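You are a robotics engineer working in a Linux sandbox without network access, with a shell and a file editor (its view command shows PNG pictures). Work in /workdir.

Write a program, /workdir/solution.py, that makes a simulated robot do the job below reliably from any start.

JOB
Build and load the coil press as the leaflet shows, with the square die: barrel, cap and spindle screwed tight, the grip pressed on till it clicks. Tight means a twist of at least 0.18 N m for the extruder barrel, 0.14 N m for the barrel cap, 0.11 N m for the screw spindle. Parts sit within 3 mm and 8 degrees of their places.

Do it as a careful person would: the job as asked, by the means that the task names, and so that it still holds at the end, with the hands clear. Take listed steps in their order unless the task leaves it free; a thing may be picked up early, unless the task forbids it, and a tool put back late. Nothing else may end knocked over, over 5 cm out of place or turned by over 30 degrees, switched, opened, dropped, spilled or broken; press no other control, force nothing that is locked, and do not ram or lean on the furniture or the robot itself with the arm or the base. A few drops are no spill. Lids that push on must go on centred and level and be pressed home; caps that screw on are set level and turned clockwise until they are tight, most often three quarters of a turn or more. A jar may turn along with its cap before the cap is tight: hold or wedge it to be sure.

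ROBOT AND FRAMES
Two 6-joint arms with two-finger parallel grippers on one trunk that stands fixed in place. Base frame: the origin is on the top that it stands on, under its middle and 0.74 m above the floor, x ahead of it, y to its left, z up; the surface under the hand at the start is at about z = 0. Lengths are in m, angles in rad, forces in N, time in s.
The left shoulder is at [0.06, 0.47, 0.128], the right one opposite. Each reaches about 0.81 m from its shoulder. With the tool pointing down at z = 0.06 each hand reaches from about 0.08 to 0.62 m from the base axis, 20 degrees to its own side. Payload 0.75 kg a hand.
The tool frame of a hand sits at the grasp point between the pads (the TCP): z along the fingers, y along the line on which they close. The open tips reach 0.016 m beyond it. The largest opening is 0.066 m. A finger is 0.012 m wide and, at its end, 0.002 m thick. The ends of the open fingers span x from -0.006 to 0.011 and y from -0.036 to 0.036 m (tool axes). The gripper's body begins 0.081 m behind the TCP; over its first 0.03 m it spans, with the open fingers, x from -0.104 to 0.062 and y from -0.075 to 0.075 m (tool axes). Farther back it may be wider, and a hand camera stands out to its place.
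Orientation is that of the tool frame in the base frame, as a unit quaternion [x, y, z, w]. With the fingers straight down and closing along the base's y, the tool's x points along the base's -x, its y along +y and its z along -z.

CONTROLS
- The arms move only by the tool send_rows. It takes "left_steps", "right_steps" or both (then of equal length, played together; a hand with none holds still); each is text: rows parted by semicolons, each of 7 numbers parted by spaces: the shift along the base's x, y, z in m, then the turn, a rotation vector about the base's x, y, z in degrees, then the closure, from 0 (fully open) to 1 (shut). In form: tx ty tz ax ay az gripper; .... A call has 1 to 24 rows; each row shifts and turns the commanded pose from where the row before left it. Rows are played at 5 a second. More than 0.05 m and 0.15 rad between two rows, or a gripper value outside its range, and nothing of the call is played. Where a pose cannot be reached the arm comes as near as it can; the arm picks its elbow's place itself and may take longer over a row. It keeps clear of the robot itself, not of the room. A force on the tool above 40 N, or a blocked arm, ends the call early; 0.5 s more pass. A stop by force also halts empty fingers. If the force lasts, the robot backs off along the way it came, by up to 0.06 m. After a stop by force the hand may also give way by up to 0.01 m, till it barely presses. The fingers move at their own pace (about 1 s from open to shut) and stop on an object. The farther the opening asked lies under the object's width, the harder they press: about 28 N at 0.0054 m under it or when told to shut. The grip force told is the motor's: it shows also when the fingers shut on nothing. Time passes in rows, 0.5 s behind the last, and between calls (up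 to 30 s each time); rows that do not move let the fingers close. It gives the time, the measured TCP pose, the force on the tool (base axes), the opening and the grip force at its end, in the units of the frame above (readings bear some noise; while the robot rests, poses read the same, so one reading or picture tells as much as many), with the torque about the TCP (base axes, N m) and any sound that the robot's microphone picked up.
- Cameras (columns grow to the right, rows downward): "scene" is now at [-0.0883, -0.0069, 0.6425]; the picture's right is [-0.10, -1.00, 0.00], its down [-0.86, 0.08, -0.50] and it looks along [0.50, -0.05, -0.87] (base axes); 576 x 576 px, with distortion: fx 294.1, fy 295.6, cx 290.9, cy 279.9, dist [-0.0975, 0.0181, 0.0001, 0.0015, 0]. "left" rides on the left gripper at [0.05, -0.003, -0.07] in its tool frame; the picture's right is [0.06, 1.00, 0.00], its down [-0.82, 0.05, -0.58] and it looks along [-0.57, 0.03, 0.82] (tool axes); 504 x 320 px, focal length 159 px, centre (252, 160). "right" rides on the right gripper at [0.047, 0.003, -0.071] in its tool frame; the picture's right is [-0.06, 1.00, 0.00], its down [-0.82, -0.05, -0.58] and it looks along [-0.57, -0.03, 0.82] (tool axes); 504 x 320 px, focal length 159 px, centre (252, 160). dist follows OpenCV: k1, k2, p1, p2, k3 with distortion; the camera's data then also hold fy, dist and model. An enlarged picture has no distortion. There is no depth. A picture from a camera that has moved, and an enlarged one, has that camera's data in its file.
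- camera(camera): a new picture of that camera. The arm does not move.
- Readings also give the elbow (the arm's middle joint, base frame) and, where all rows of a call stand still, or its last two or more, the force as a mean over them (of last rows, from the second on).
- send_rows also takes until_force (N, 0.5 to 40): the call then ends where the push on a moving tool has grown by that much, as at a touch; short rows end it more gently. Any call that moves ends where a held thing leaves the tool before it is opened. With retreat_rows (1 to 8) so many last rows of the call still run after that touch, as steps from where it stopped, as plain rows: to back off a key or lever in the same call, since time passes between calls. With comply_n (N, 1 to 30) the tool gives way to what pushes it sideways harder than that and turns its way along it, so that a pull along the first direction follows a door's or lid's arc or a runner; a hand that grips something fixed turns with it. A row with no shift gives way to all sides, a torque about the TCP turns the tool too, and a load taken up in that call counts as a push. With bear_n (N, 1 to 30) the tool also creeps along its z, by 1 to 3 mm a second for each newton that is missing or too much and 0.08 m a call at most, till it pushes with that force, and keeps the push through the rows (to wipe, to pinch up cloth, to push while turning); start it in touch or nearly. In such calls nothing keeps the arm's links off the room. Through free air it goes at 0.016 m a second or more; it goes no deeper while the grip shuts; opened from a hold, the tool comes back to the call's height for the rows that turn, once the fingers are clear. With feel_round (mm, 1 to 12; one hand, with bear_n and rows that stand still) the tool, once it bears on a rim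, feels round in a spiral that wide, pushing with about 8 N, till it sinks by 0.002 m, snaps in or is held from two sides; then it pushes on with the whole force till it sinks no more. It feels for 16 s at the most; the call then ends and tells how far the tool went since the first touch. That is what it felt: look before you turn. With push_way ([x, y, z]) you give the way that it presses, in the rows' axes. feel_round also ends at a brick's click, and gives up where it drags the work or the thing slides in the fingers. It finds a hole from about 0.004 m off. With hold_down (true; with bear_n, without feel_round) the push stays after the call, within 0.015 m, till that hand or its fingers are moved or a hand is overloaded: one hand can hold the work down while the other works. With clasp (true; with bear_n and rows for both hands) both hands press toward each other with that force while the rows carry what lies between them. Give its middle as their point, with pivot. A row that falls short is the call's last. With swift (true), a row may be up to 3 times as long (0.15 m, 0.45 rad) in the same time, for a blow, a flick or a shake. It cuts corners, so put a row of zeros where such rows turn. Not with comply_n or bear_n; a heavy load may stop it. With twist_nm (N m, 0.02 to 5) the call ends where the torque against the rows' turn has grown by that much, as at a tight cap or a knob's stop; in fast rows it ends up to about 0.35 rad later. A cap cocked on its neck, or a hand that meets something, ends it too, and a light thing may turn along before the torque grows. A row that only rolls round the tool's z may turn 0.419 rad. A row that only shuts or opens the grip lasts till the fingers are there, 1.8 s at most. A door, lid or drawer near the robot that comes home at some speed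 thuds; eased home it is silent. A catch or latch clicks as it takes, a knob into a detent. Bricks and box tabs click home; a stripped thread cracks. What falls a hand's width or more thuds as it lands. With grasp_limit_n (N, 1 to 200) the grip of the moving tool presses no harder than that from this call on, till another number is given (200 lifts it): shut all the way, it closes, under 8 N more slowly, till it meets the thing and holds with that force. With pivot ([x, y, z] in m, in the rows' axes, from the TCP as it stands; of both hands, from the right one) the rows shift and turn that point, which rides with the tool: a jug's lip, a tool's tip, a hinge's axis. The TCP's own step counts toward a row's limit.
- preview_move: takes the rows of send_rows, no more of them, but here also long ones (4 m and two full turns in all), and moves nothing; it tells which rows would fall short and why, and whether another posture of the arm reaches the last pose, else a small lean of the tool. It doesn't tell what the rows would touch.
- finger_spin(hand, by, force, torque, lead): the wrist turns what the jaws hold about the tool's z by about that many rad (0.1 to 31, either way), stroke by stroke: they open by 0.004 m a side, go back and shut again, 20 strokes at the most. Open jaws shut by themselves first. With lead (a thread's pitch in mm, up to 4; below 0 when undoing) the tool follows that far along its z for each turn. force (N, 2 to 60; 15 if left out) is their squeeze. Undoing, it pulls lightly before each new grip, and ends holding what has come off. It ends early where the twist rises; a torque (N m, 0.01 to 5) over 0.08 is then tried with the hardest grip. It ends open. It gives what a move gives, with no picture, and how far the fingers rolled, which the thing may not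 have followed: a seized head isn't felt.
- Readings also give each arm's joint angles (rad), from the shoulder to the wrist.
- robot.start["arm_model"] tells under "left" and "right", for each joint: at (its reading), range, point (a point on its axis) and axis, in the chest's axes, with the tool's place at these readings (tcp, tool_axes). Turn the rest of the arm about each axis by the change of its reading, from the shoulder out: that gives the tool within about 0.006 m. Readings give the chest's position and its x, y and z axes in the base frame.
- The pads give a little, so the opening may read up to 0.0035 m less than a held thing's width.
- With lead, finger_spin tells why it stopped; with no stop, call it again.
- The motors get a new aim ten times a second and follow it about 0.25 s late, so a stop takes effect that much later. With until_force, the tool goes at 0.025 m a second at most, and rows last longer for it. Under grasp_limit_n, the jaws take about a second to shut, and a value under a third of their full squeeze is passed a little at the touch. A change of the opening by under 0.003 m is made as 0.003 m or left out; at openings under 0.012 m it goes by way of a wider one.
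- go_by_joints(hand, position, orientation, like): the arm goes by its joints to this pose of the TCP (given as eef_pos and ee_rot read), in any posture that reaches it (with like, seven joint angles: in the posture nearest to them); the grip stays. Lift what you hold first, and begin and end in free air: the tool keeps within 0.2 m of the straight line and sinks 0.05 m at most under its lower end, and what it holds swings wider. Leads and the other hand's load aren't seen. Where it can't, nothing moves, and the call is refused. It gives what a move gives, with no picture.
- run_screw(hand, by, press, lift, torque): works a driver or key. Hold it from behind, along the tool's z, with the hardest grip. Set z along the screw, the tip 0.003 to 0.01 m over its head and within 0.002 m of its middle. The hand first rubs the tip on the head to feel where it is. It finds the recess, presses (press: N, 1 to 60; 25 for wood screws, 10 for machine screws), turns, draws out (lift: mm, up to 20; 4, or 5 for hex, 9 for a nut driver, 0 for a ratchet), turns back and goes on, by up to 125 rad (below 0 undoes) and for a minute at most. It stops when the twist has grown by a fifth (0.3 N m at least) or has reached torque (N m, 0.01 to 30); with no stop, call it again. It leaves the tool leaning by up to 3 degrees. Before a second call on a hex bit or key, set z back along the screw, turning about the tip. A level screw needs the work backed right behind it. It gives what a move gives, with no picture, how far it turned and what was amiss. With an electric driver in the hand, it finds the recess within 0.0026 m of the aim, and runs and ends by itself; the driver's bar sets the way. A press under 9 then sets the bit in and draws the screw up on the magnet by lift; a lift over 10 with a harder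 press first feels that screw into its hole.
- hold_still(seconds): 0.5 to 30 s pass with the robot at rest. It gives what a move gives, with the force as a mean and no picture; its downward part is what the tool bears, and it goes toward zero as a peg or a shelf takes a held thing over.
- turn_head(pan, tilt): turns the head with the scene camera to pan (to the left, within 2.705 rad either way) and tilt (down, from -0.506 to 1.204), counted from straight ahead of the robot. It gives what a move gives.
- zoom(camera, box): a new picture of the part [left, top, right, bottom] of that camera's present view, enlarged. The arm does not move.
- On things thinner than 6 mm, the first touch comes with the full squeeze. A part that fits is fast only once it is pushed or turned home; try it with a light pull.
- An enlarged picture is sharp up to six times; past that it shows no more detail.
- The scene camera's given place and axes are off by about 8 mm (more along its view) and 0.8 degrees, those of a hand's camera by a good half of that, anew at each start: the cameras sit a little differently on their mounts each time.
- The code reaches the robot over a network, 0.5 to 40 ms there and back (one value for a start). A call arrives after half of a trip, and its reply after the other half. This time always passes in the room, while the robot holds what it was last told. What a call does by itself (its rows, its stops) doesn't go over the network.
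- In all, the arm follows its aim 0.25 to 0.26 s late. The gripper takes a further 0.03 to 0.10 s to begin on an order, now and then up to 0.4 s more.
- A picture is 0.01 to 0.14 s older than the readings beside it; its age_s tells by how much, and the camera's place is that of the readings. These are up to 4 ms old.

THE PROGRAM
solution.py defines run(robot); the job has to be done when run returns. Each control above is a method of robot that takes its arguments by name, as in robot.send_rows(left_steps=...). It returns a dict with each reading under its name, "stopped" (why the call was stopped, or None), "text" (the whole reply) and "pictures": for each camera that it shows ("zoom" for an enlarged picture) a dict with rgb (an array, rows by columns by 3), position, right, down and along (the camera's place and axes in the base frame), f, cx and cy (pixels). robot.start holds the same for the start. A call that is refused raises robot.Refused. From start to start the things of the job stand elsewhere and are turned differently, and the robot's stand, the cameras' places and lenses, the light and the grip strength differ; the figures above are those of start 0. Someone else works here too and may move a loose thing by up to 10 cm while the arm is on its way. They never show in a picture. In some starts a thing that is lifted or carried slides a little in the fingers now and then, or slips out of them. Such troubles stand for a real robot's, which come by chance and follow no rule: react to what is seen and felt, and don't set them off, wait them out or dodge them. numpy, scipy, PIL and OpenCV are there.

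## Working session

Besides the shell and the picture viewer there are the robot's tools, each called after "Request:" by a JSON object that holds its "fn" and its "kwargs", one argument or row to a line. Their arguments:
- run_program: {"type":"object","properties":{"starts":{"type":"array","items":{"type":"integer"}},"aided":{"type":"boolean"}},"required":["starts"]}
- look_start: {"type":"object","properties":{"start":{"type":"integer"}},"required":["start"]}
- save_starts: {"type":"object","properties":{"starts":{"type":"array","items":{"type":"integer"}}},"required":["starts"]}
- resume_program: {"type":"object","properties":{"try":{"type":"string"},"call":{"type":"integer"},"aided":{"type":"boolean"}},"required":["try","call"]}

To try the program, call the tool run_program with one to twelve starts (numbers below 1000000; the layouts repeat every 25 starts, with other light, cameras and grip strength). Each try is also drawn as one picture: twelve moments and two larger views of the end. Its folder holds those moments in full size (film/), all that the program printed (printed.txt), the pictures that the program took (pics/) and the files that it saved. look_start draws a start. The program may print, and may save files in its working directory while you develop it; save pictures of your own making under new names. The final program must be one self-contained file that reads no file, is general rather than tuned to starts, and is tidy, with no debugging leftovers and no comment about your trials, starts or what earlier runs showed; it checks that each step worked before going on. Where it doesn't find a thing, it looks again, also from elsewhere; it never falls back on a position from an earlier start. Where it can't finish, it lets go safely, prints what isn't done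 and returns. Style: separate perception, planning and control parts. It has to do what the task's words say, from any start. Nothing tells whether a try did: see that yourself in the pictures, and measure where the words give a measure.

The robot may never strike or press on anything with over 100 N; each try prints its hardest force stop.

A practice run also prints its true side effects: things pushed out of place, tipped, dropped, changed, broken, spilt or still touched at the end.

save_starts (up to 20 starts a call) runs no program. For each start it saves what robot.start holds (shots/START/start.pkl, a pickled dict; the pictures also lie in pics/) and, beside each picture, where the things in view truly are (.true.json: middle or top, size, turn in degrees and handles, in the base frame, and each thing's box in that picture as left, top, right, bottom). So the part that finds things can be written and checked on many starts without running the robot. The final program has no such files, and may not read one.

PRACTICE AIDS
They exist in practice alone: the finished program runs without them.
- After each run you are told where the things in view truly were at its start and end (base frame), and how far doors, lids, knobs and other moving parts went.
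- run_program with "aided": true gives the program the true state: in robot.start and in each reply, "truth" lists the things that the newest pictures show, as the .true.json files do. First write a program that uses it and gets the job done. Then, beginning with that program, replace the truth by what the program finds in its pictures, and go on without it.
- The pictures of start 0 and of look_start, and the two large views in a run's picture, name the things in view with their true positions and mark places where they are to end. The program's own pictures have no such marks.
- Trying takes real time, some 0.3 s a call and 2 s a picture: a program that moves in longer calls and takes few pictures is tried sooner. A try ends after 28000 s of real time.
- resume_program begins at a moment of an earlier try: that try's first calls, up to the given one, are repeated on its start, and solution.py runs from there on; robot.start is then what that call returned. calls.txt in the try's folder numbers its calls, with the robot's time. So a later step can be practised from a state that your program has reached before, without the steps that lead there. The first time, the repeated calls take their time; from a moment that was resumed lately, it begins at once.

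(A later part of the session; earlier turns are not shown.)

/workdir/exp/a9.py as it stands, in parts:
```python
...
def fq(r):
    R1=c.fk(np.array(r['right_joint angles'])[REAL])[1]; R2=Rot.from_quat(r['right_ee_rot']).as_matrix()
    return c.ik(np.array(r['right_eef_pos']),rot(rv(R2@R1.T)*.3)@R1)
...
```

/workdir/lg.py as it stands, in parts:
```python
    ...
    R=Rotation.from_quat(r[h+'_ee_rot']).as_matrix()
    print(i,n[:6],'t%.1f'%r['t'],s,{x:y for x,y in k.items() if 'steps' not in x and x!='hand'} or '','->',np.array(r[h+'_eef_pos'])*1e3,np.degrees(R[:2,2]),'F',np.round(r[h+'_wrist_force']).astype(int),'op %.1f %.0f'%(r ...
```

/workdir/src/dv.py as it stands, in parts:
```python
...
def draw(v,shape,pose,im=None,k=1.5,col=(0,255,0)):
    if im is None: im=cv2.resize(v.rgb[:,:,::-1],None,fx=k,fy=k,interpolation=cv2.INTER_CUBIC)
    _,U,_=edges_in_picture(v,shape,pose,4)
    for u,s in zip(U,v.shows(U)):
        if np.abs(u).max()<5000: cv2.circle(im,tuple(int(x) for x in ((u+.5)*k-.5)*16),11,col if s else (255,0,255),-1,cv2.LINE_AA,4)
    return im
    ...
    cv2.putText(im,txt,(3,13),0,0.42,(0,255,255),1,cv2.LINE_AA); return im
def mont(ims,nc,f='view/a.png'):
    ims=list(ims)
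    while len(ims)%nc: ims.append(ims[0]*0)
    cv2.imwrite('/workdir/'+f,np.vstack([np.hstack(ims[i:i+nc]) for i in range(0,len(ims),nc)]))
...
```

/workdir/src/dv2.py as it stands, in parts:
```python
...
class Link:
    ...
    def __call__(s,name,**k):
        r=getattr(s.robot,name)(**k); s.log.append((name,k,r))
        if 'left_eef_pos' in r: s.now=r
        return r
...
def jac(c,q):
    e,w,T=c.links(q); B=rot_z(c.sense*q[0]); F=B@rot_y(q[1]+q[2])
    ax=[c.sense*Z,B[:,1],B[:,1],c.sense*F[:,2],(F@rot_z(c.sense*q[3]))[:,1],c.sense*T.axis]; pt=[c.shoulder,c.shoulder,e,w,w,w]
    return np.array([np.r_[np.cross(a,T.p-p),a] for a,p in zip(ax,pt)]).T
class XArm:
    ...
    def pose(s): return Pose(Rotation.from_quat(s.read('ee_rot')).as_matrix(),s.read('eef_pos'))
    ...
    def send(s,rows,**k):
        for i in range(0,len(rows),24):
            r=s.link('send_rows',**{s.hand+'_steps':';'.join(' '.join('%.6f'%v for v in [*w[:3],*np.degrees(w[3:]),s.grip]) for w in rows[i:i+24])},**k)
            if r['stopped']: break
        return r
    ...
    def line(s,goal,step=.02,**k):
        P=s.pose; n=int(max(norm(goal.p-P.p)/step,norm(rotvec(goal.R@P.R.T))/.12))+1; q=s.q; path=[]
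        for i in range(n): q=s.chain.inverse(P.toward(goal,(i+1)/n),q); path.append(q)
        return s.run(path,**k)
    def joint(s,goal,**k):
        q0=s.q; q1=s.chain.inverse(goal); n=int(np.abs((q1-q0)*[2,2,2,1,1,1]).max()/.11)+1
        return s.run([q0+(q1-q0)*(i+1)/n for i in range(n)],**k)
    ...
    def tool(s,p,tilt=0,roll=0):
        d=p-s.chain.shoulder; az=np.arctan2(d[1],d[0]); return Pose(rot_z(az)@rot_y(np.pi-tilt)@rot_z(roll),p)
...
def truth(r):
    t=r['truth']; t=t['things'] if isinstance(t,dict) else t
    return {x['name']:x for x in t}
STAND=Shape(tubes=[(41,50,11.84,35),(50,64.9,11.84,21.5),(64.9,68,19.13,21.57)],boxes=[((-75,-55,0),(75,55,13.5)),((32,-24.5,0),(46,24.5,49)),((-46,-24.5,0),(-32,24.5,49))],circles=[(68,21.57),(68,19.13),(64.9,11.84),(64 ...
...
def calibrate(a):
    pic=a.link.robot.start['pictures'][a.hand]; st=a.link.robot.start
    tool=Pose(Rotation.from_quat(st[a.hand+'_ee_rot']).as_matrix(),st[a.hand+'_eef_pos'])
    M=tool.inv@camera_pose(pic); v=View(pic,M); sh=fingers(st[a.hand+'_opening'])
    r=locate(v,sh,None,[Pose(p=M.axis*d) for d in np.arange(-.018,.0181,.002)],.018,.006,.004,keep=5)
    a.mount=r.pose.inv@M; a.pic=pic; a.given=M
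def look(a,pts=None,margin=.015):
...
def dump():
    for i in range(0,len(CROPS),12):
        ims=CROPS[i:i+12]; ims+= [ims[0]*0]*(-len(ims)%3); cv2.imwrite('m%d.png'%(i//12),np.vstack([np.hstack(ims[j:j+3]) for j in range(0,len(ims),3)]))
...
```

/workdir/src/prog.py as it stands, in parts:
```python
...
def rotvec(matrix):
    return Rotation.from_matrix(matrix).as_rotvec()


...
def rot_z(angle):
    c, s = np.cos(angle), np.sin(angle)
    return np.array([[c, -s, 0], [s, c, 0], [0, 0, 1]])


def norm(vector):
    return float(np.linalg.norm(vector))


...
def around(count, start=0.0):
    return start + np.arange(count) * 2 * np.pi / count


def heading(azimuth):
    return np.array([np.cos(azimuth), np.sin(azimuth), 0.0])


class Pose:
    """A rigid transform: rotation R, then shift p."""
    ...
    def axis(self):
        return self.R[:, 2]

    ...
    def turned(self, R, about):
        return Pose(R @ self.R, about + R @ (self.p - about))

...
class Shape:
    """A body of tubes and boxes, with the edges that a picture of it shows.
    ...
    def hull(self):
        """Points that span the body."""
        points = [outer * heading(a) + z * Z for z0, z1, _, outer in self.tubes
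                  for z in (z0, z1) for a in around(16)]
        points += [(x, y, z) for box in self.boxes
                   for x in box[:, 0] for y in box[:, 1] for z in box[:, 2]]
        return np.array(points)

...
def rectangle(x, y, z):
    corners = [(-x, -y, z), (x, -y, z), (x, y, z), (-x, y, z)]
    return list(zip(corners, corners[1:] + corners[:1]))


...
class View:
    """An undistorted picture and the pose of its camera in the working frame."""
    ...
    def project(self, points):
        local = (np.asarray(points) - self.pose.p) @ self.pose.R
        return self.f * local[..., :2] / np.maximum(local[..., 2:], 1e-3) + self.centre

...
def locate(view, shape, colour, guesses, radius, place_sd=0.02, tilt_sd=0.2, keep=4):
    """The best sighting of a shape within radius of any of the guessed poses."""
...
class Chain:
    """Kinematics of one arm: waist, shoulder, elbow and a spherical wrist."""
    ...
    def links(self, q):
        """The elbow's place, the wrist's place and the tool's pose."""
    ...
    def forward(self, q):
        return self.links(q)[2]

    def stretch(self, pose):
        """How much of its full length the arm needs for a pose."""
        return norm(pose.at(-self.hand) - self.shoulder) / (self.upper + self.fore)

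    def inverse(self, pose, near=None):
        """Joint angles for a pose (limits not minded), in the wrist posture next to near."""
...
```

```bash
cd /workdir; cat > solution.py <<'E'
import sys; sys.path.insert(0,'/workdir/src')
from dv2 import *
def run(robot):
    L=Link(robot); R=XArm(L,'right'); A=XArm(L,'left'); T=truth(robot.start); calibrate(R); calibrate(A)
    t=T['extruder stand']; S=Pose(rot_z(np.radians(t['yaw'])),[*t['centre'][:2],.012]); D=[]; rng=np.random.default_rng(1)
    try:
        for a,o in ((R,A),(A,R)):
            o.joint(o.tool(np.array([.3,.55*np.sign(o.chain.shoulder[1]),.3])))
            c=a.chain; G=a.tool(S.at(.22),.5); qc=c.inverse(G)
            L('go_by_joints',hand=a.hand,position=list(G.p),orientation=list(Rotation.from_matrix(G.R).as_quat()),like=list(np.insert(qc,2,0)))
            def to(q1,n=None):
                nonlocal qc
                n=n or int(np.abs((q1-qc)*[2,2,2,1,1,1]).max()/.09)+1
                Ps=[c.forward(qc+(q1-qc)*i/n) for i in range(n+1)]
                r=a.send([np.r_[y.p-x.p,rotvec(y.R@x.R.T)] for x,y in zip(Ps,Ps[1:])]); qc=q1
                if r['stopped']: print(r['stopped'])
                return r
            D.append((a.hand,'go',qc,L.now,None))
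            for i in range(26):
                while True:
                    G=a.tool(S.at(rng.uniform(.15,.24))+np.r_[rng.uniform(-.09,.09,2),0],rng.uniform(-.2,1.1),rng.uniform(-2.6,2.6)); G=G.turned(rot(rng.normal(0,.2,3)),G.p)
                    q=c.inverse(G); v=View(a.pic,G@a.mount); u=v.project(S.at(.06))
                    low=min(c.forward(qc+(q-qc)*k).p[2] for k in (.25,.5,.75))
                    if c.stretch(G)<.93 and q[4]>.3 and abs(q[3])<1.2 and G.at(-.2)[0]>.14 and G.at(-.1)[0]>.16 and G.at(-.1)[0]<.3 and 110<u[0]<394 and 45<u[1]<125 and low>.14 and abs(q[5])<2.8: break
                to(q); r=L.now; v=look(a,S(STAND.hull[:96]),.035); D.append((a.hand,'view',qc,r,(v.rgb,v.f,v.centre,v.free)))
                if i%3==0:
                    L('hold_still',seconds=1); D.append((a.hand,'still',qc,L.now,None))
                    for j in range(5):
                        to(qc+rng.normal(0,1,6)*[.006,.025,.015,.006,.006,.008],1 if j%2 else 3); D.append((a.hand,'small',qc,L.now,None))
            a.play*=0
    finally: pickle.dump((robot.start,{'left':A.mount,'right':R.mount},D),open('D.pkl','wb'))
E
```

```text
(no output)
```

Request:
{"fn": "run_program", "kwargs": {
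  "starts": [8,33,58],
  "aided": true
}}

```text
start 8: the program ran to its end; ended at 382 s after 235 calls; force stops 0; side effects: none; picture: runs/012_start8/film.png
truly, at the start (base frame, m): extruder stand middle [0.17, -0.025, 0.046], turned -90.0 degrees; sealing ring middle [0.21, 0.245, 0.023], turned -90.0 degrees; square die middle [0.12, 0.195, 0.023], turned -90.0 degrees; terracotta clay plug middle [0.236, -0.213, 0.024], turned 29.0 degrees; white clay plug middle [0.13, -0.137, 0.024], turned 170.0 degrees; extruder piston middle [0.034, -0.185, 0.01], turned 180.0 degrees; extruder barrel middle [0.022, 0.281, 0.029], turned 123.0 degrees; barrel cap middle [0.33, -0.169, 0.02], turned 162.0 degrees; screw spindle middle [0.297, -0.283, 0.024], turned -8.0 degrees; black hand grip middle [0.194, -0.317, 0.022], turned -40.0 degrees; coil press leaflet middle [0.493, 0.004, 0.133], turned -88.0 degrees; coil press ware board middle [0.19, -0.025, 0.02], turned -90.0 degrees; strap die middle [0.12, 0.125, 0.023], turned -90.0 degrees; round die middle [0.12, 0.265, 0.023], turned -90.0 degrees; blue towel middle [0.377, 0.441, 0.019], its own corners [[0.434, 0.523, 0.001], [0.484, 0.376, 0.002], [0.388, 0.366, 0.029], [0.263, 0.481, 0.001]], 25% lying open; teal t-shirt middle [0.318, -0.515, 0.035], its own corners (two of the hem, then the upper outer ends) [[0.238, -0.509, 0.002], [0.317, -0.489, 0.001], [0.336, -0.613, 0.001], [0.258, -0.441, 0.003]], the middle of its top edge [0.411, -0.567, 0.002], 18% lying open
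truly, at the end (base frame, m): extruder stand middle [0.17, -0.025, 0.046], turned -90.0 degrees; sealing ring middle [0.21, 0.245, 0.023], turned -90.0 degrees; square die middle [0.12, 0.195, 0.023], turned -90.0 degrees; terracotta clay plug middle [0.236, -0.213, 0.024], turned 29.0 degrees; white clay plug middle [0.13, -0.137, 0.024], turned 170.0 degrees; extruder piston middle [0.034, -0.185, 0.01], turned 180.0 degrees; extruder barrel middle [0.022, 0.281, 0.029], turned 123.0 degrees; barrel cap middle [0.33, -0.169, 0.02], turned 162.0 degrees; screw spindle middle [0.297, -0.283, 0.024], turned -8.0 degrees; black hand grip middle [0.194, -0.317, 0.022], turned -40.0 degrees; coil press ware board middle [0.19, -0.025, 0.02], turned -90.0 degrees; strap die middle [0.12, 0.125, 0.023], turned -90.0 degrees; teal t-shirt middle [0.318, -0.515, 0.035], its own corners (two of the hem, then the upper outer ends) [[0.238, -0.509, 0.002], [0.317, -0.489, 0.001], [0.336, -0.613, 0.001], [0.258, -0.441, 0.003]], the middle of its top edge [0.411, -0.567, 0.002], 18% lying open; round die middle [0.12, 0.265, 0.023], turned -90.0 degrees; coil press leaflet middle [0.493, 0.004, 0.133], turned -88.0 degrees; folded teal t-shirt middle [0.155, -0.768, 0.031], turned -89.0 degrees

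start 33: the program ran to its end; ended at 378 s after 233 calls; force stops 0; side effects: none; picture: runs/012_start33/film.png
truly, at the start (base frame, m): extruder stand middle [0.17, -0.025, 0.046], turned -90.0 degrees; sealing ring middle [0.21, 0.245, 0.023], turned -90.0 degrees; square die middle [0.12, 0.195, 0.023], turned -90.0 degrees; terracotta clay plug middle [0.236, -0.213, 0.024], turned 29.0 degrees; white clay plug middle [0.13, -0.137, 0.024], turned 170.0 degrees; extruder piston middle [0.034, -0.185, 0.01], turned 180.0 degrees; extruder barrel middle [0.022, 0.281, 0.029], turned 123.0 degrees; barrel cap middle [0.33, -0.169, 0.02], turned 162.0 degrees; screw spindle middle [0.297, -0.283, 0.024], turned -8.0 degrees; black hand grip middle [0.194, -0.317, 0.022], turned -40.0 degrees; coil press leaflet middle [0.493, 0.004, 0.133], turned -88.0 degrees; coil press ware board middle [0.19, -0.025, 0.02], turned -90.0 degrees; strap die middle [0.12, 0.125, 0.023], turned -90.0 degrees; round die middle [0.12, 0.265, 0.023], turned -90.0 degrees; blue towel middle [0.377, 0.441, 0.019], its own corners [[0.434, 0.523, 0.001], [0.484, 0.376, 0.002], [0.388, 0.366, 0.029], [0.263, 0.481, 0.001]], 25% lying open; teal t-shirt middle [0.318, -0.515, 0.035], its own corners (two of the hem, then the upper outer ends) [[0.238, -0.509, 0.002], [0.317, -0.489, 0.001], [0.336, -0.613, 0.001], [0.258, -0.442, 0.003]], the middle of its top edge [0.411, -0.567, 0.002], 18% lying open
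truly, at the end (base frame, m): extruder stand middle [0.17, -0.025, 0.046], turned -90.0 degrees; sealing ring middle [0.21, 0.245, 0.023], turned -90.0 degrees; square die middle [0.12, 0.195, 0.023], turned -90.0 degrees; terracotta clay plug middle [0.236, -0.213, 0.024], turned 29.0 degrees; white clay plug middle [0.13, -0.137, 0.024], turned 170.0 degrees; extruder piston middle [0.034, -0.185, 0.01], turned 180.0 degrees; extruder barrel middle [0.022, 0.281, 0.029], turned 123.0 degrees; barrel cap middle [0.33, -0.169, 0.02], turned 162.0 degrees; screw spindle middle [0.297, -0.283, 0.024], turned -8.0 degrees; black hand grip middle [0.194, -0.317, 0.022], turned -40.0 degrees; coil press ware board middle [0.19, -0.025, 0.02], turned -90.0 degrees; strap die middle [0.12, 0.125, 0.023], turned -90.0 degrees; teal t-shirt middle [0.318, -0.515, 0.035], its own corners (two of the hem, then the upper outer ends) [[0.238, -0.509, 0.002], [0.317, -0.489, 0.001], [0.336, -0.613, 0.001], [0.258, -0.442, 0.003]], the middle of its top edge [0.411, -0.567, 0.002], 18% lying open; coil press leaflet middle [0.493, 0.004, 0.133], turned -88.0 degrees; round die middle [0.12, 0.265, 0.023], turned -90.0 degrees; folded teal t-shirt middle [0.155, -0.768, 0.031], turned -89.0 degrees

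start 58: the program ran to its end; ended at 384 s after 235 calls; force stops 0; side effects: none; picture: runs/012_start58/film.png
truly, at the start (base frame, m): extruder stand middle [0.17, -0.025, 0.046], turned -90.0 degrees; sealing ring middle [0.21, 0.245, 0.023], turned -90.0 degrees; square die middle [0.12, 0.195, 0.023], turned -90.0 degrees; terracotta clay plug middle [0.236, -0.213, 0.024], turned 29.0 degrees; white clay plug middle [0.13, -0.137, 0.024], turned 170.0 degrees; extruder piston middle [0.034, -0.185, 0.01], turned 180.0 degrees; extruder barrel middle [0.022, 0.281, 0.029], turned 123.0 degrees; barrel cap middle [0.33, -0.169, 0.02], turned 162.0 degrees; screw spindle middle [0.297, -0.283, 0.024], turned -8.0 degrees; black hand grip middle [0.194, -0.317, 0.022], turned -40.0 degrees; coil press leaflet middle [0.493, 0.004, 0.133], turned -88.0 degrees; coil press ware board middle [0.19, -0.025, 0.02], turned -90.0 degrees; strap die middle [0.12, 0.125, 0.023], turned -90.0 degrees; round die middle [0.12, 0.265, 0.023], turned -90.0 degrees; blue towel middle [0.377, 0.441, 0.019], its own corners [[0.434, 0.523, 0.001], [0.484, 0.376, 0.002], [0.388, 0.366, 0.029], [0.263, 0.481, 0.001]], 25% lying open; teal t-shirt middle [0.318, -0.515, 0.035], its own corners (two of the hem, then the upper outer ends) [[0.238, -0.509, 0.002], [0.317, -0.489, 0.001], [0.336, -0.613, 0.001], [0.258, -0.442, 0.003]], the middle of its top edge [0.411, -0.567, 0.002], 18% lying open
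truly, at the end (base frame, m): extruder stand middle [0.17, -0.025, 0.046], turned -90.0 degrees; sealing ring middle [0.21, 0.245, 0.023], turned -90.0 degrees; square die middle [0.12, 0.195, 0.023], turned -90.0 degrees; terracotta clay plug middle [0.236, -0.213, 0.024], turned 29.0 degrees; white clay plug middle [0.13, -0.137, 0.024], turned 170.0 degrees; extruder piston middle [0.034, -0.185, 0.01], turned 180.0 degrees; extruder barrel middle [0.022, 0.281, 0.029], turned 123.0 degrees; barrel cap middle [0.33, -0.169, 0.02], turned 162.0 degrees; screw spindle middle [0.297, -0.283, 0.024], turned -8.0 degrees; black hand grip middle [0.194, -0.317, 0.022], turned -40.0 degrees; coil press ware board middle [0.19, -0.025, 0.02], turned -90.0 degrees; strap die middle [0.12, 0.125, 0.023], turned -90.0 degrees; teal t-shirt middle [0.318, -0.515, 0.035], its own corners (two of the hem, then the upper outer ends) [[0.238, -0.509, 0.002], [0.317, -0.489, 0.001], [0.336, -0.613, 0.001], [0.258, -0.442, 0.003]], the middle of its top edge [0.411, -0.567, 0.002], 18% lying open; round die middle [0.12, 0.265, 0.023], turned -90.0 degrees; coil press leaflet middle [0.493, 0.004, 0.133], turned -88.0 degrees; folded teal t-shirt middle [0.155, -0.768, 0.031], turned -89.0 degrees
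```

```bash
cd /workdir; cat > exp/d2.py <<'E'
import sys; sys.path.insert(0,'/workdir/src')
from dv2 import *
im=np.full((6*210,6*250,3),255,np.uint8); row=0
for s in (8,33,58):
    st,M,D=pickle.load(open(f'runs/012_start{s}/D.pkl','rb'))
    for h in ('right','left'):
        c=Chain(st,h); E=[d for d in D if d[0]==h]
        Q=np.array([c.inverse(Pose(Rotation.from_quat(r[h+'_ee_rot']).as_matrix(),r[h+'_eef_pos'])) for _,_,_,r,_ in E]); QC=np.array([d[2] for d in E])
        TAU=np.array([jac(c,q).T@np.r_[d[3][h+'_wrist_force'],d[3][h+'_moment']] for q,d in zip(Q,E)])
        lag=QC-Q; kind=np.array([d[1] for d in E]); big=kind=='view'; dq=np.diff(QC,axis=0,prepend=QC[:1])
        print(s,h,'go',lag[0]*1e3)
        print('   +',np.array([lag[big&(dq[:,j]>.06),j].mean() for j in range(6)])*1e3,'-',np.array([lag[big&(dq[:,j]<-.06),j].mean() for j in range(6)])*1e3,'sd',np.array([lag[big&(dq[:,j]>.06),j].std() for j in range(6)])*1e3)
        k=[np.polyfit(lag[:,j],TAU[:,j],1) for j in range(6)]
        print('   k',np.array([x[0] for x in k]),'off',np.array([-x[1]/x[0] for x in k])*1e3,'res mrad',np.array([np.std(TAU[:,j]-np.polyval(k[j],lag[:,j]))/abs(k[j][0]) for j in range(6)])*1e3)
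        i=np.where(kind=='still')[0]; print('   creep',np.abs(Q[i]-Q[i-1]).max(0)*1e3)
        for j in range(6):
            kx=115/np.abs(lag[:,j]).max(); ky=95/np.abs(TAU[:,j]).max()
            cv2.line(im,(j*250+125,row*210),(j*250+125,row*210+200),(200,200,200)); cv2.line(im,(j*250,row*210+105),(j*250+240,row*210+105),(200,200,200))
            for l,t,b in zip(lag[:,j],TAU[:,j],big): cv2.circle(im,(int(j*250+125+l*kx),int(row*210+105-t*ky)),2,(0,0,255) if b else (255,0,0),-1)
            cv2.putText(im,'%.0f mrad %.2f Nm'%(115/kx*1e3,95/ky),(j*250+2,row*210+12),0,.4,(0,0,0))
        row+=1
cv2.imwrite('view/a.png',im)
E
python exp/d2.py
```

```text
8 right go [  6.55 -35.94   0.51  -4.34  -6.28  -0.01]
   + [ 1.07 -3.97  3.2   6.44  5.59  2.59] - [ -6.41 -35.51 -13.69  -1.    -4.73  -8.87] sd [1.6  3.39 2.8  3.64 2.58 4.79]
   k [ -17.93  -25.2  -379.37   -0.93  213.67   -2.59] off [  0.94  19.22  -3.64 -93.42  -1.62  -4.72] res mrad [ 37.04  53.73   5.01 295.86   8.8   13.82]
   creep [2.99 2.89 5.42 6.11 5.16 9.06]
8 left go [  4.93  -1.3  -17.96   0.57  -0.7    0.43]
   + [ 2.05 -3.47  1.78  6.15  4.26  5.66] - [ -3.44 -36.51 -16.37  -2.59  -6.69  -5.98] sd [1.62 2.76 4.69 2.62 3.77 3.63]
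   k [ -47.32   -1.88 -409.85  -21.08  118.37   -4.89] off [  0.12 325.34  -6.14  -1.28  -2.94  -2.04] res mrad [ 17.45 883.84   5.67  17.62  21.26   8.67]
   creep [1.16 3.61 7.81 2.65 5.41 2.6 ]
33 right go [  1.42 -37.91   2.67   1.2   -7.73 -10.46]
   + [-0.76 -3.33  4.53  4.62  4.84  0.56] - [ -5.18 -36.38 -13.38  -1.35  -7.53  -9.15] sd [1.85 2.33 2.16 3.47 2.87 3.88]
   k [ -74.97  -27.01 -407.46   -8.48  147.05   -3.55] off [-2.78 11.36 -3.93 -5.68 -2.25 -2.39] res mrad [ 8.41 47.85  4.35 34.35 13.47 11.51]
   creep [ 6.03  3.21  4.36 10.52  3.84  9.11]
33 left go [  2.95  -4.34 -16.42  -0.5   -2.61  -3.15]
   + [ 2.6  -3.37  1.99  5.36  5.11  4.78] - [ -3.24 -35.9  -17.1   -2.41  -6.7   -5.23] sd [1.03 2.24 4.28 1.84 3.55 3.68]
   k [ -52.69  -19.19 -457.12   -4.89  100.33   -6.22] off [ 1.37 19.53 -5.84 -7.26 -7.29 -2.01] res mrad [14.68 98.38  4.09 68.38 25.34  6.38]
   creep [2.05 2.82 5.6  4.33 4.51 4.12]
58 right go [  4.18 -36.88   0.46  -0.88  -6.84  -4.96]
   + [-0.31 -3.84  2.03  5.42  5.28  2.43] - [ -5.7  -34.45 -13.64  -0.98  -4.89  -8.81] sd [1.24 2.89 2.45 4.17 3.68 2.82]
   k [ -67.59  -30.13 -421.16  -13.59  104.84   -3.  ] off [-2.92 11.78 -4.37 -4.39 -2.69 -3.29] res mrad [ 9.09 44.06  4.33 20.95 19.5  14.04]
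   creep [2.55 3.03 4.56 8.37 3.64 8.9 ]
58 left go [  4.17  -2.51 -17.64  -2.4   -7.47  -1.02]
   + [ 1.47 -3.8   2.36  6.31  3.88  3.49] - [ -3.61 -36.41 -15.19  -1.8   -8.64  -7.07] sd [1.92 2.64 3.06 4.16 3.37 5.59]
   k [  -5.29    1.53 -465.78    3.87   50.12   -3.26] off [  -5.49 -449.46   -6.     17.45   -7.03   -0.99] res mrad [ 165.12 1055.52    4.5    95.86   55.23   13.8 ]
   creep [2.4  1.86 3.51 2.58 4.16 1.82]
```

View /workdir/view/a.png

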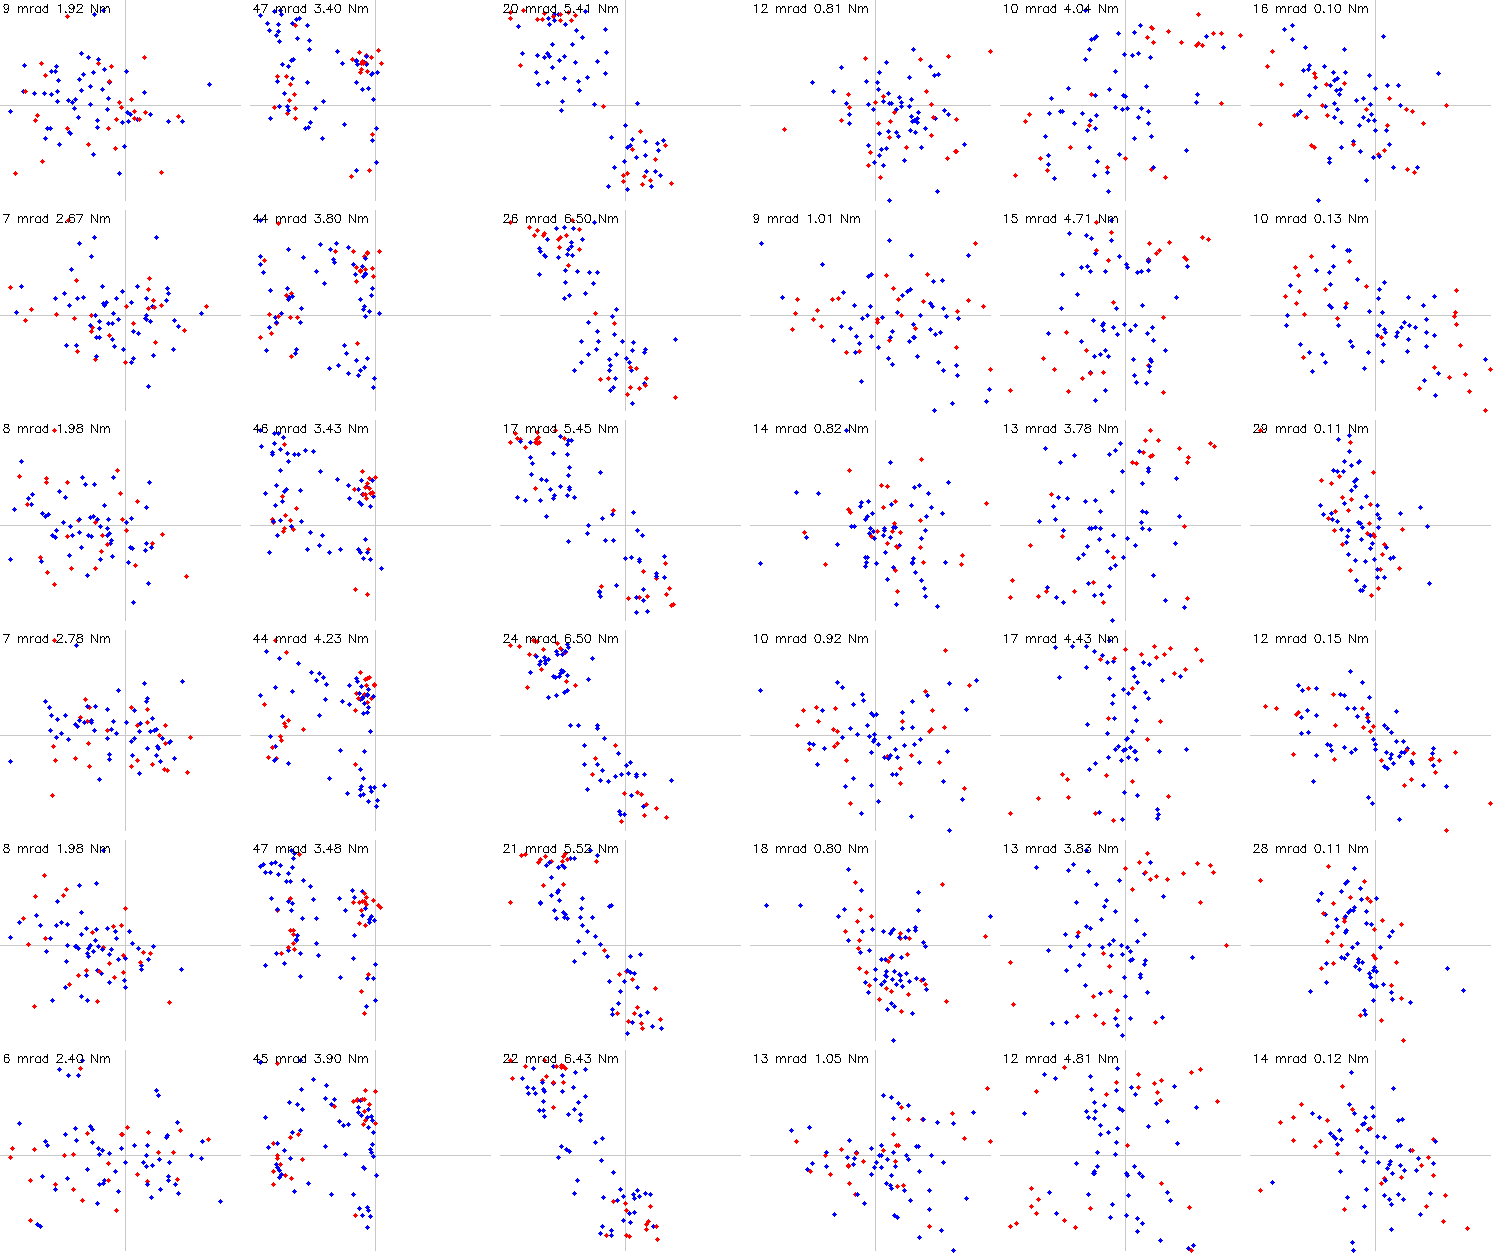

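```bash
cd /workdir; cat > exp/d3.py <<'E'
import sys; sys.path.insert(0,'/workdir/src')
from dv2 import *
A=[];S=[]
for s in (8,33,58):
    st,M,D=pickle.load(open(f'runs/012_start{s}/D.pkl','rb'))
    for h in ('right','left'):
        c=Chain(st,h); E=[d for d in D if d[0]==h]
        Q=np.array([c.inverse(Pose(Rotation.from_quat(r[h+'_ee_rot']).as_matrix(),r[h+'_eef_pos'])) for _,_,_,r,_ in E]); QC=np.array([d[2] for d in E])
        QJ=np.array([np.array(d[3][h+'_joint angles'])[JOINTS] for d in E])
        print(s,h,(Q-QJ).mean(0)*1e3,(Q-QJ).std(0)*1e3, 'pos',np.mean([np.array(d[3][h+'_eef_pos'])-c.forward(q).p for d,q in zip(E,QJ)],0)*1e3)
        lag=QC-QJ; kind=np.array([d[1] for d in E])
        for i in np.where(kind=='small')[0]: A.append((lag[i-1],QC[i]-QC[i-1],lag[i]))
        for i in np.where(kind=='still')[0]: S.append((lag[i-1],QC[i-1]-QC[i-2],lag[i]))
        if s==8 and h=='right':
            for i in np.where(kind=='still')[0][:5]: print((QJ[i]-QJ[i-1])*1e3,(np.array(E[i][3][h+'_eef_pos'])-E[i-1][3][h+'_eef_pos'])*1e3,np.sign(QC[i-1]-QC[i-2]))
A=np.array(A); S=np.array(S)
im=np.full((900,1500,3),255,np.uint8)
for j in range(6):
    ox,oy=(j%3)*500+250,(j//3)*450+225; x=A[:,0,j]+A[:,1,j]; y=A[:,2,j]; m=y.mean(); k=230/np.abs(x-m).max()
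    cv2.line(im,(ox-200,oy+200),(ox+200,oy-200),(200,200,200))
    for a,b,l in zip(x,y,A[:,1,j]): cv2.circle(im,(int(ox+(a-m)*k),int(oy-(b-m)*k)),2,(255,0,0) if l>0 else (0,0,255),-1)
    for a,b in zip(S[:,0,j],S[:,2,j]): cv2.circle(im,(int(ox+(a-m)*k),int(oy-(b-m)*k)),2,(0,180,0),-1)
    cv2.putText(im,'j%d +-%.0f mean %.1f'%(j,230/k*1e3,m*1e3),(ox-240,oy-205),0,0.5,(0,0,0))
cv2.imwrite('view/a.png',im)
E
python exp/d3.py
```

```text
8 right [-0.03  0.48 -0.8  -0.01  0.17  0.62] [0.83 0.92 1.11 1.6  1.29 1.69] pos [0.11 0.14 0.07]
[-2.  3. -5.  5.  4. -1.] [0.3 0.1 0.7] [-1.  1. -1.  1.  1. -1.]
[ 0. -2.  0.  0.  0.  0.] [-0.2 -0.1  0.1] [ 1. -1.  1.  1. -1.  1.]
[ 0. -1.  0. -2.  0. -4.] [-0.2 -0.5  0.1] [-1. -1.  1. -1.  1. -1.]
[ 0.  4. -4.  2.  2.  0.] [0.  0.9 0. ] [-1.  1. -1.  1.  1.  1.]
[ 0.  0.  0.  0. -2.  0.] [ 0.  -0.1 -0.4] [ 1.  1.  1. -1. -1.  1.]
8 left [-0.32 -0.25  0.65 -0.04 -0.21  0.54] [0.67 0.93 1.31 1.47 1.5  1.38] pos [ 0.11  0.13 -0.08]
33 right [ 0.59 -0.56  0.66 -0.49 -0.11  1.41] [0.74 0.93 1.23 1.49 1.36 1.66] pos [-0.23 -0.07  0.01]
33 left [ 0.56 -0.27  0.47 -0.29 -0.43  1.6 ] [0.81 0.89 1.45 1.39 1.63 1.46] pos [-0.21 -0.06 -0.  ]
58 right [-0.06 -0.09 -0.08 -0.17  0.33  1.03] [0.73 0.9  1.22 1.73 1.48 1.64] pos [ 0.01 -0.05  0.05]
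58 left [-0.05  0.05 -0.42 -0.01  0.22  1.09] [0.63 0.92 1.35 1.33 1.34 1.38] pos [ 0.03 -0.04  0.11]
```

View /workdir/view/a.png

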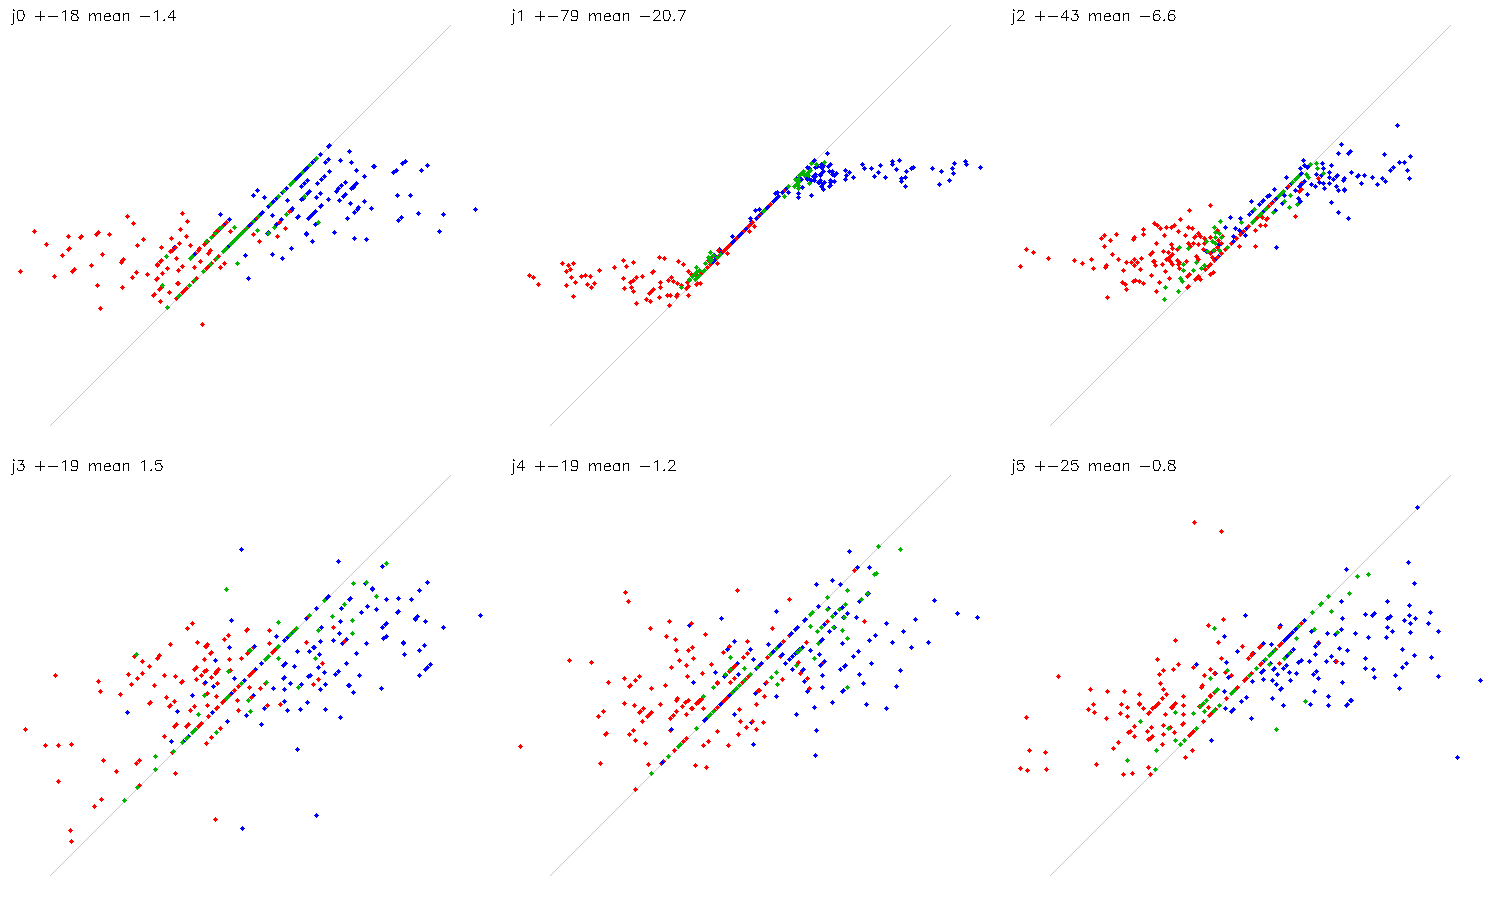

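```bash
cd /workdir; cat > exp/d4.py <<'E'
import sys; sys.path.insert(0,'/workdir/src')
from dv2 import *
BASE=Shape(tubes=STAND.tubes*1e3,boxes=STAND.boxes*1e3,circles=STAND.circles*1e3,lines=rectangle(75,55,13)+rectangle(75,55,0))
OUT={}; ims=[]
S=Pose(rot_z(-np.pi/2),[.17,-.025,.012])
for s in (8,33,58):
    st,M,D=pickle.load(open(f'runs/012_start{s}/D.pkl','rb'))
    for h in ('right','left'):
        O=[]
        for d in D:
            if d[0]!=h or d[1]!='view': continue
            r=d[3]; T=Pose(Rotation.from_quat(r[h+'_ee_rot']).as_matrix(),r[h+'_eef_pos']); rgb,f,c,free=d[4]
            v=View(dict(rgb=rgb,f=f,cx=c[0]+.5,cy=c[1]+.5),T@M[h]); v.free=free
            G=[S.turned(rot(w),v.pose.p) for w in [np.zeros(3)]]+[S.turned(rot(.08*heading(a)),S.at(.06)) for a in around(4)]
            x=locate(v,STAND,'brass',G,.04); 
            O.append((T,x.pose,x.edges,x.shown,d[2]))
            if s==8 and h=='left': ims.append(draw(v,STAND,x.pose,k=.6))
        OUT[s,h]=(Chain(st,h),M[h],O); print(s,h,np.array([o[2] for o in O]))
pickle.dump(OUT,open('exp/d4.pkl','wb')); mont(ims[:25],5)
E
python exp/d4.py
cat > exp/d5.py <<'E'
import sys; sys.path.insert(0,'/workdir/src')
from dv2 import *
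from scipy.optimize import least_squares
OUT=pickle.load(open('exp/d4.pkl','rb')); S=Pose(rot_z(-np.pi/2),[.17,-.025,.012])
def grav(c,q):
    e,w,T=c.links(q); J=jac(c,q); 
    return np.array([0,-(J[2,1]*1.0+0.5*norm((e-c.shoulder)[:2])*np.sign(q[1]+c.crook)*-1+ -0.6*norm((w-c.shoulder)[:2])),-(J[2,2])+.6*norm((w-e)[:2]),-J[2,3],-J[2,4],T.R[2,1]*0.05])
for key,(c,M,O) in OUT.items():
    O=[o for o in O if o[2]>.55]; Q=[c.inverse(o[0]) for o in O]; Ls=[o[0].inv@o[1] for o in O]; Gs=[grav(c,q) for q in Q]
    def res(x,mode):
        out=[]
        for q,l,g in zip(Q,Ls,Gs):
            dq=x[:6]*('o' in mode)+x[6:12]*g*('g' in mode)
            P=c.forward(q+dq)@Pose(rot(x[12:15]*('r' in mode)),x[15:18]*('t' in mode))@l
            out.append(np.r_[(P.at(.06)-S.at(.06)-x[18:21]*('b' in mode))*1e3,np.degrees(P.axis[:2])])
        return np.array(out)
    print(key,len(O),'raw mean',res(np.zeros(21),'').mean(0),'sd',res(np.zeros(21),'').std(0))
    for mode in ('o','ob','og','ogb','r','rtb','ortb','ogrtb'):
        s=least_squares(lambda x:np.r_[res(x,mode).ravel(),x*3],np.zeros(21),loss='soft_l1'); x=s.x
        print('  %-6s'%mode,np.sqrt((res(x,mode)**2).mean(0)),*[np.round(v,1) for m,v in (('o',np.degrees(x[:6])),('g',np.degrees(x[6:12])),('r',np.degrees(x[12:15])),('t',x[15:18]*1e3),('b',x[18:]*1e3)) if m in mode])
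E
python exp/d5.py
```

```text
8 right [0.78 0.74 0.78 0.78 0.74 0.76 0.76 0.73 0.75 0.77 0.81 0.76 0.78 0.77 0.74 0.76 0.77 0.76 0.75 0.76 0.78 0.76 0.73 0.77 0.78 0.75]
8 left [0.7  0.29 0.38 0.73 0.76 0.48 0.74 0.7  0.37 0.41 0.75 0.78 0.76 0.39 0.75 0.71 0.37 0.78 0.77 0.76 0.68 0.69 0.7  0.72 0.34 0.69]
33 right [0.76 0.73 0.75 0.77 0.73 0.74 0.73 0.72 0.72 0.73 0.79 0.74 0.72 0.76 0.73 0.73 0.75 0.74 0.71 0.73 0.75 0.76 0.53 0.63 0.75 0.71]
33 left [0.77 0.33 0.75 0.75 0.5  0.42 0.74 0.45 0.75 0.37 0.75 0.75 0.3  0.75 0.8  0.77 0.39 0.75 0.44 0.38 0.76 0.73 0.8  0.74 0.77 0.77]
58 right [0.69 0.7  0.72 0.75 0.67 0.69 0.72 0.67 0.7  0.71 0.78 0.7  0.68 0.73 0.71 0.68 0.72 0.69 0.67 0.61 0.73 0.74 0.51 0.71 0.7  0.72]
58 left [0.69 0.28 0.36 0.71 0.68 0.35 0.72 0.65 0.36 0.37 0.69 0.75 0.66 0.44 0.72 0.42 0.65 0.68 0.68 0.75 0.63 0.66 0.65 0.66 0.32 0.65]
(8, 'right') 26 raw mean [  2.61 -11.04  -2.47  -0.35   1.72] sd [2.6  2.54 2.09 0.63 0.58]
  o      [0.31 0.33 0.43 0.16 0.29] [ 0.7 -0.2  0.2  0.3 -1.8  2.8]
  ob     [0.24 0.31 0.23 0.17 0.17] [ 0.5 -0.  -0.2  0.3 -1.8  2.8] [2.  1.9 1.3]
  og     [0.29 0.32 0.24 0.15 0.25] [ 0.7 -0.6  0.7  0.3 -1.9  2.8] [ 0.   0.5 -0.7  0.7  0.2 -2.5]
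  ogb    [0.24 0.3  0.23 0.16 0.16] [ 0.5 -0.2 -0.1  0.3 -1.8  2.8] [-0.   0.1 -0.1  0.1  0.1 -2.5] [1.8 1.6 1.5]
  r      [4.01 8.25 2.01 1.94 1.91] [-1.4  0.9  5.6]
  rtb    [1.66 1.49 1.83 0.45 1.89] [-0.  -0.2  2.5] [ 0.4 -0.3 -3.6] [  2.5 -11.1   1. ]
  ortb   [0.14 0.2  0.19 0.16 0.17] [ 0.1 -0.  -0.2  0.3 -1.8  1.4] [0.1 0.  1.4] [-0.2 -0.2  0.1] [5.3 1.1 1.1]
  ogrtb  [0.15 0.2  0.19 0.15 0.17] [ 0.1 -0.2 -0.2  0.3 -1.8  1.4] [ 0.   0.2  0.1  0.1 -0.2 -0.2] [0.1 0.  1.4] [-0.2 -0.2  0.1] [5.2 0.7 1.3]
(8, 'left') 18 raw mean [-15.09  -3.89   9.87   6.27   2.53] sd [9.55 3.28 6.76 0.54 0.72]
  o      [0.8  0.93 1.12 0.52 0.34] [ 2.3  0.9 -0.9 -7.1 -0.1 -0.6]
  ob     [0.5  0.54 0.36 0.35 0.3 ] [-0.4 -0.4  0.7 -6.9 -0.1 -0.7] [19.8 12.7  0.8]
  og     [0.52 0.52 0.4  0.43 0.34] [ 2.3  2.  -1.9 -7.1 -0.1 -0.7] [-0.  -1.3  2.  -3.6 -0.2 10.9]
  ogb    [0.43 0.49 0.37 0.34 0.28] [ 0.3  0.3  0.3 -7.  -0.2 -0.7] [ 0.  -0.4  0.1 -1.6  0.6 10.4] [14.7  9.3 -0.2]
  r      [14.36  8.58 10.24  4.6   3.42] [-2.1  4.6  0.5]
  rtb    [10.05  3.16  7.21  4.08  3.26] [-1.6  3.4  3.8] [-10.4  -3.5  -1.6] [-19.3  -2.6   9.8]
  ortb   [0.18 0.25 0.32 0.21 0.19] [ 0.5  0.1  0.3 -7.  -0.  -0.4] [-0.3 -0.4  0.4] [ 0.4 -0.1 -0.8] [13.   9.7 -0.3]
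  ogrtb  [0.17 0.23 0.28 0.2  0.18] [ 0.4  0.2  0.9 -7.  -0.2 -0.4] [ 0.  -0.2 -0.8  1.2  2.   1.7] [-0.4 -0.4  0.4] [ 0.4 -0.2  0.5] [13.2  9.9 -2.2]
(33, 'right') 25 raw mean [  2.64 -11.45  -3.16  -0.44   1.58] sd [2.98 2.93 2.32 0.9  0.88]
  o      [0.39 0.48 0.62 0.48 0.59] [ 0.7 -0.3  0.2  0.2 -1.9  3.5]
  ob     [0.4  0.49 0.43 0.45 0.61] [-3.3  0.  -0.2  0.2 -1.9  3.5] [31.8 -6.7 -0.1]
  og     [0.39 0.46 0.42 0.47 0.6 ] [ 0.7 -0.9  0.6  0.2 -1.9  3.5] [ 0.   0.7 -0.5  0.7  0.8 -5.5]
  ogb    [0.38 0.45 0.41 0.43 0.62] [-4.  -0.3 -0.1  0.2 -1.9  3.5] [-0.   0.4  0.   0.1  0.6 -6.1] [37.4 -9.   0.4]
  r      [3.66 8.3  2.51 1.98 2.01] [-1.2  0.9  6.3]
  rtb    [1.39 1.57 1.97 0.72 1.89] [-0.  -0.2  3.1] [ 0.6 -0.  -4.1] [  2.4 -11.1   1.1]
  ortb   [0.38 0.46 0.43 0.43 0.63] [-4.5  0.1 -0.3  0.2 -1.8  1.7] [-0.   0.   1.7] [-0.2  0.  -0.6] [40.9 -9.7  0.9]
  ogrtb  [0.38 0.44 0.41 0.43 0.63] [-4.1 -0.3 -0.1  0.2 -1.9  1.8] [ 0.   0.4  0.1  0.3  0.7 -5.6] [-0.   0.1  1.8] [-0.2  0.1  0.1] [37.7 -9.   0.2]
(33, 'left') 17 raw mean [-12.87  -5.22  12.08   6.38   2.97] sd [9.23 3.61 6.67 0.43 0.7 ]
  o      [0.72 0.91 0.99 0.45 0.44] [ 2.3  1.  -0.9 -7.   0.  -1.4]
  ob     [0.55 0.86 0.48 0.39 0.33] [ 2.9  0.3  0.3 -7.  -0.2 -1.4] [-6.9  3.9 -1.7]
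  og     [0.69 0.81 0.5  0.45 0.42] [ 2.3  1.8 -2.2 -7.   0.2 -1.5] [-0.  -0.9  2.   1.  -0.3  0.8]
  ogb    [0.37 0.77 0.42 0.28 0.33] [ 1.8 -1.2  1.6 -6.8  0.  -1.5] [-0.   0.8 -1.2  4.9  1.5  0.5] [ 0.7 10.   1. ]
  r      [11.99  8.64 11.96  4.76  3.5 ] [-1.8  5.7  0.5]
  rtb    [9.37 3.52 7.53 3.96 3.23] [-1.1  4.1  4. ] [-10.4  -2.2  -0.3] [-16.   -3.6  10. ]
  ortb   [0.39 0.55 0.37 0.25 0.21] [-0.4  0.   0.2 -7.1  0.  -0.7] [0.4 0.  0.7] [ 0.1  0.2 -1.1] [20.9 11.7  2.3]
  ogrtb  [0.33 0.55 0.36 0.22 0.21] [ 0.3 -0.8  0.8 -6.9  0.  -0.7] [-0.   0.5 -0.4  1.7  0.3  6.2] [0.4 0.1 0.7] [ 0.   0.1 -0.8] [13.9 11.8  2.8]
(58, 'right') 25 raw mean [  2.33 -10.84  -3.08  -0.23   1.46] sd [2.78 2.56 2.09 0.67 0.84]
  o      [0.56 0.5  0.55 0.25 0.79] [ 0.6 -0.3  0.3  0.3 -1.8  2.8]
  ob     [0.48 0.51 0.3  0.25 0.8 ] [-1.8  0.1 -0.2  0.3 -1.9  2.8] [19.9 -2.6 -0.7]
  og     [0.46 0.51 0.29 0.24 0.81] [ 0.6 -0.9  0.6  0.3 -1.9  2.8] [-0.   0.7 -0.5  1.5  1.  -3.3]
  ogb    [0.43 0.51 0.28 0.23 0.8 ] [-1.6  0.  -0.4  0.3 -1.8  2.8] [-0.   0.2  0.2  0.6  0.7 -3.8] [18.4 -2.  -0.4]
  r      [3.91 8.18 2.5  1.89 1.96] [-1.1  0.7  5.4]
  rtb    [1.67 1.5  1.84 0.46 1.88] [ 0.1 -0.4  2.5] [ 0.7 -0.3 -4.3] [  2.4 -11.1   1.2]
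  ortb   [0.2  0.19 0.24 0.17 0.8 ] [-0.4  0.1 -0.2  0.3 -1.8  1.4] [ 0.1 -0.2  1.4] [ 0.2 -0.3 -0.7] [9.2 0.  0.5]
  ogrtb  [0.19 0.19 0.23 0.16 0.8 ] [-0.2 -0.2 -0.3  0.3 -1.8  1.4] [-0.   0.3  0.3  0.2  0.1 -0.5] [ 0.2 -0.2  1.4] [ 0.2 -0.2 -0.4] [7.6 0.1 0.3]
(58, 'left') 18 raw mean [-13.99  -5.23  10.64   6.35   2.75] sd [9.6  3.4  6.73 0.43 0.68]
  o      [0.51 0.79 0.93 0.47 0.34] [ 2.3  0.7 -0.7 -7.1 -0.1 -1.1]
  ob     [0.36 0.38 0.32 0.26 0.22] [-0.  -0.1  0.7 -7.  -0.2 -1.1] [17.  10.7 -1.1]
  og     [0.43 0.37 0.38 0.4  0.33] [ 2.3  1.6 -1.9 -7.1 -0.  -1.1] [ 0.  -1.   1.9 -1.8  0.6  5.5]
  ogb    [0.33 0.28 0.32 0.26 0.21] [ 0.2 -0.1  0.5 -7.  -0.2 -1.1] [ 0.   0.  -0.1  0.5  1.4  4.2] [15.4  9.9 -0.8]
  r      [13.99  7.94 11.02  4.51  3.53] [-1.9  4.4  3. ]
  rtb    [10.5   2.99  7.    4.32  3.19] [-1.1  3.4  4.2] [-9.1 -1.9 -1.2] [-17.7  -3.4  10.3]
  ortb   [0.2  0.28 0.3  0.21 0.2 ] [ 0.4  0.2  0.2 -7.   0.  -0.6] [-0.1 -0.1  0.6] [ 0.5  0.1 -1.4] [13.9  9.2  0.5]
  ogrtb  [0.23 0.25 0.27 0.2  0.19] [ 0.5 -0.2  0.6 -7.  -0.1 -0.6] [-0.   0.2 -0.3  1.5  1.2  2.1] [-0.1 -0.1  0.6] [ 0.5  0.1 -0.4] [12.7  9.6 -0.5]
```

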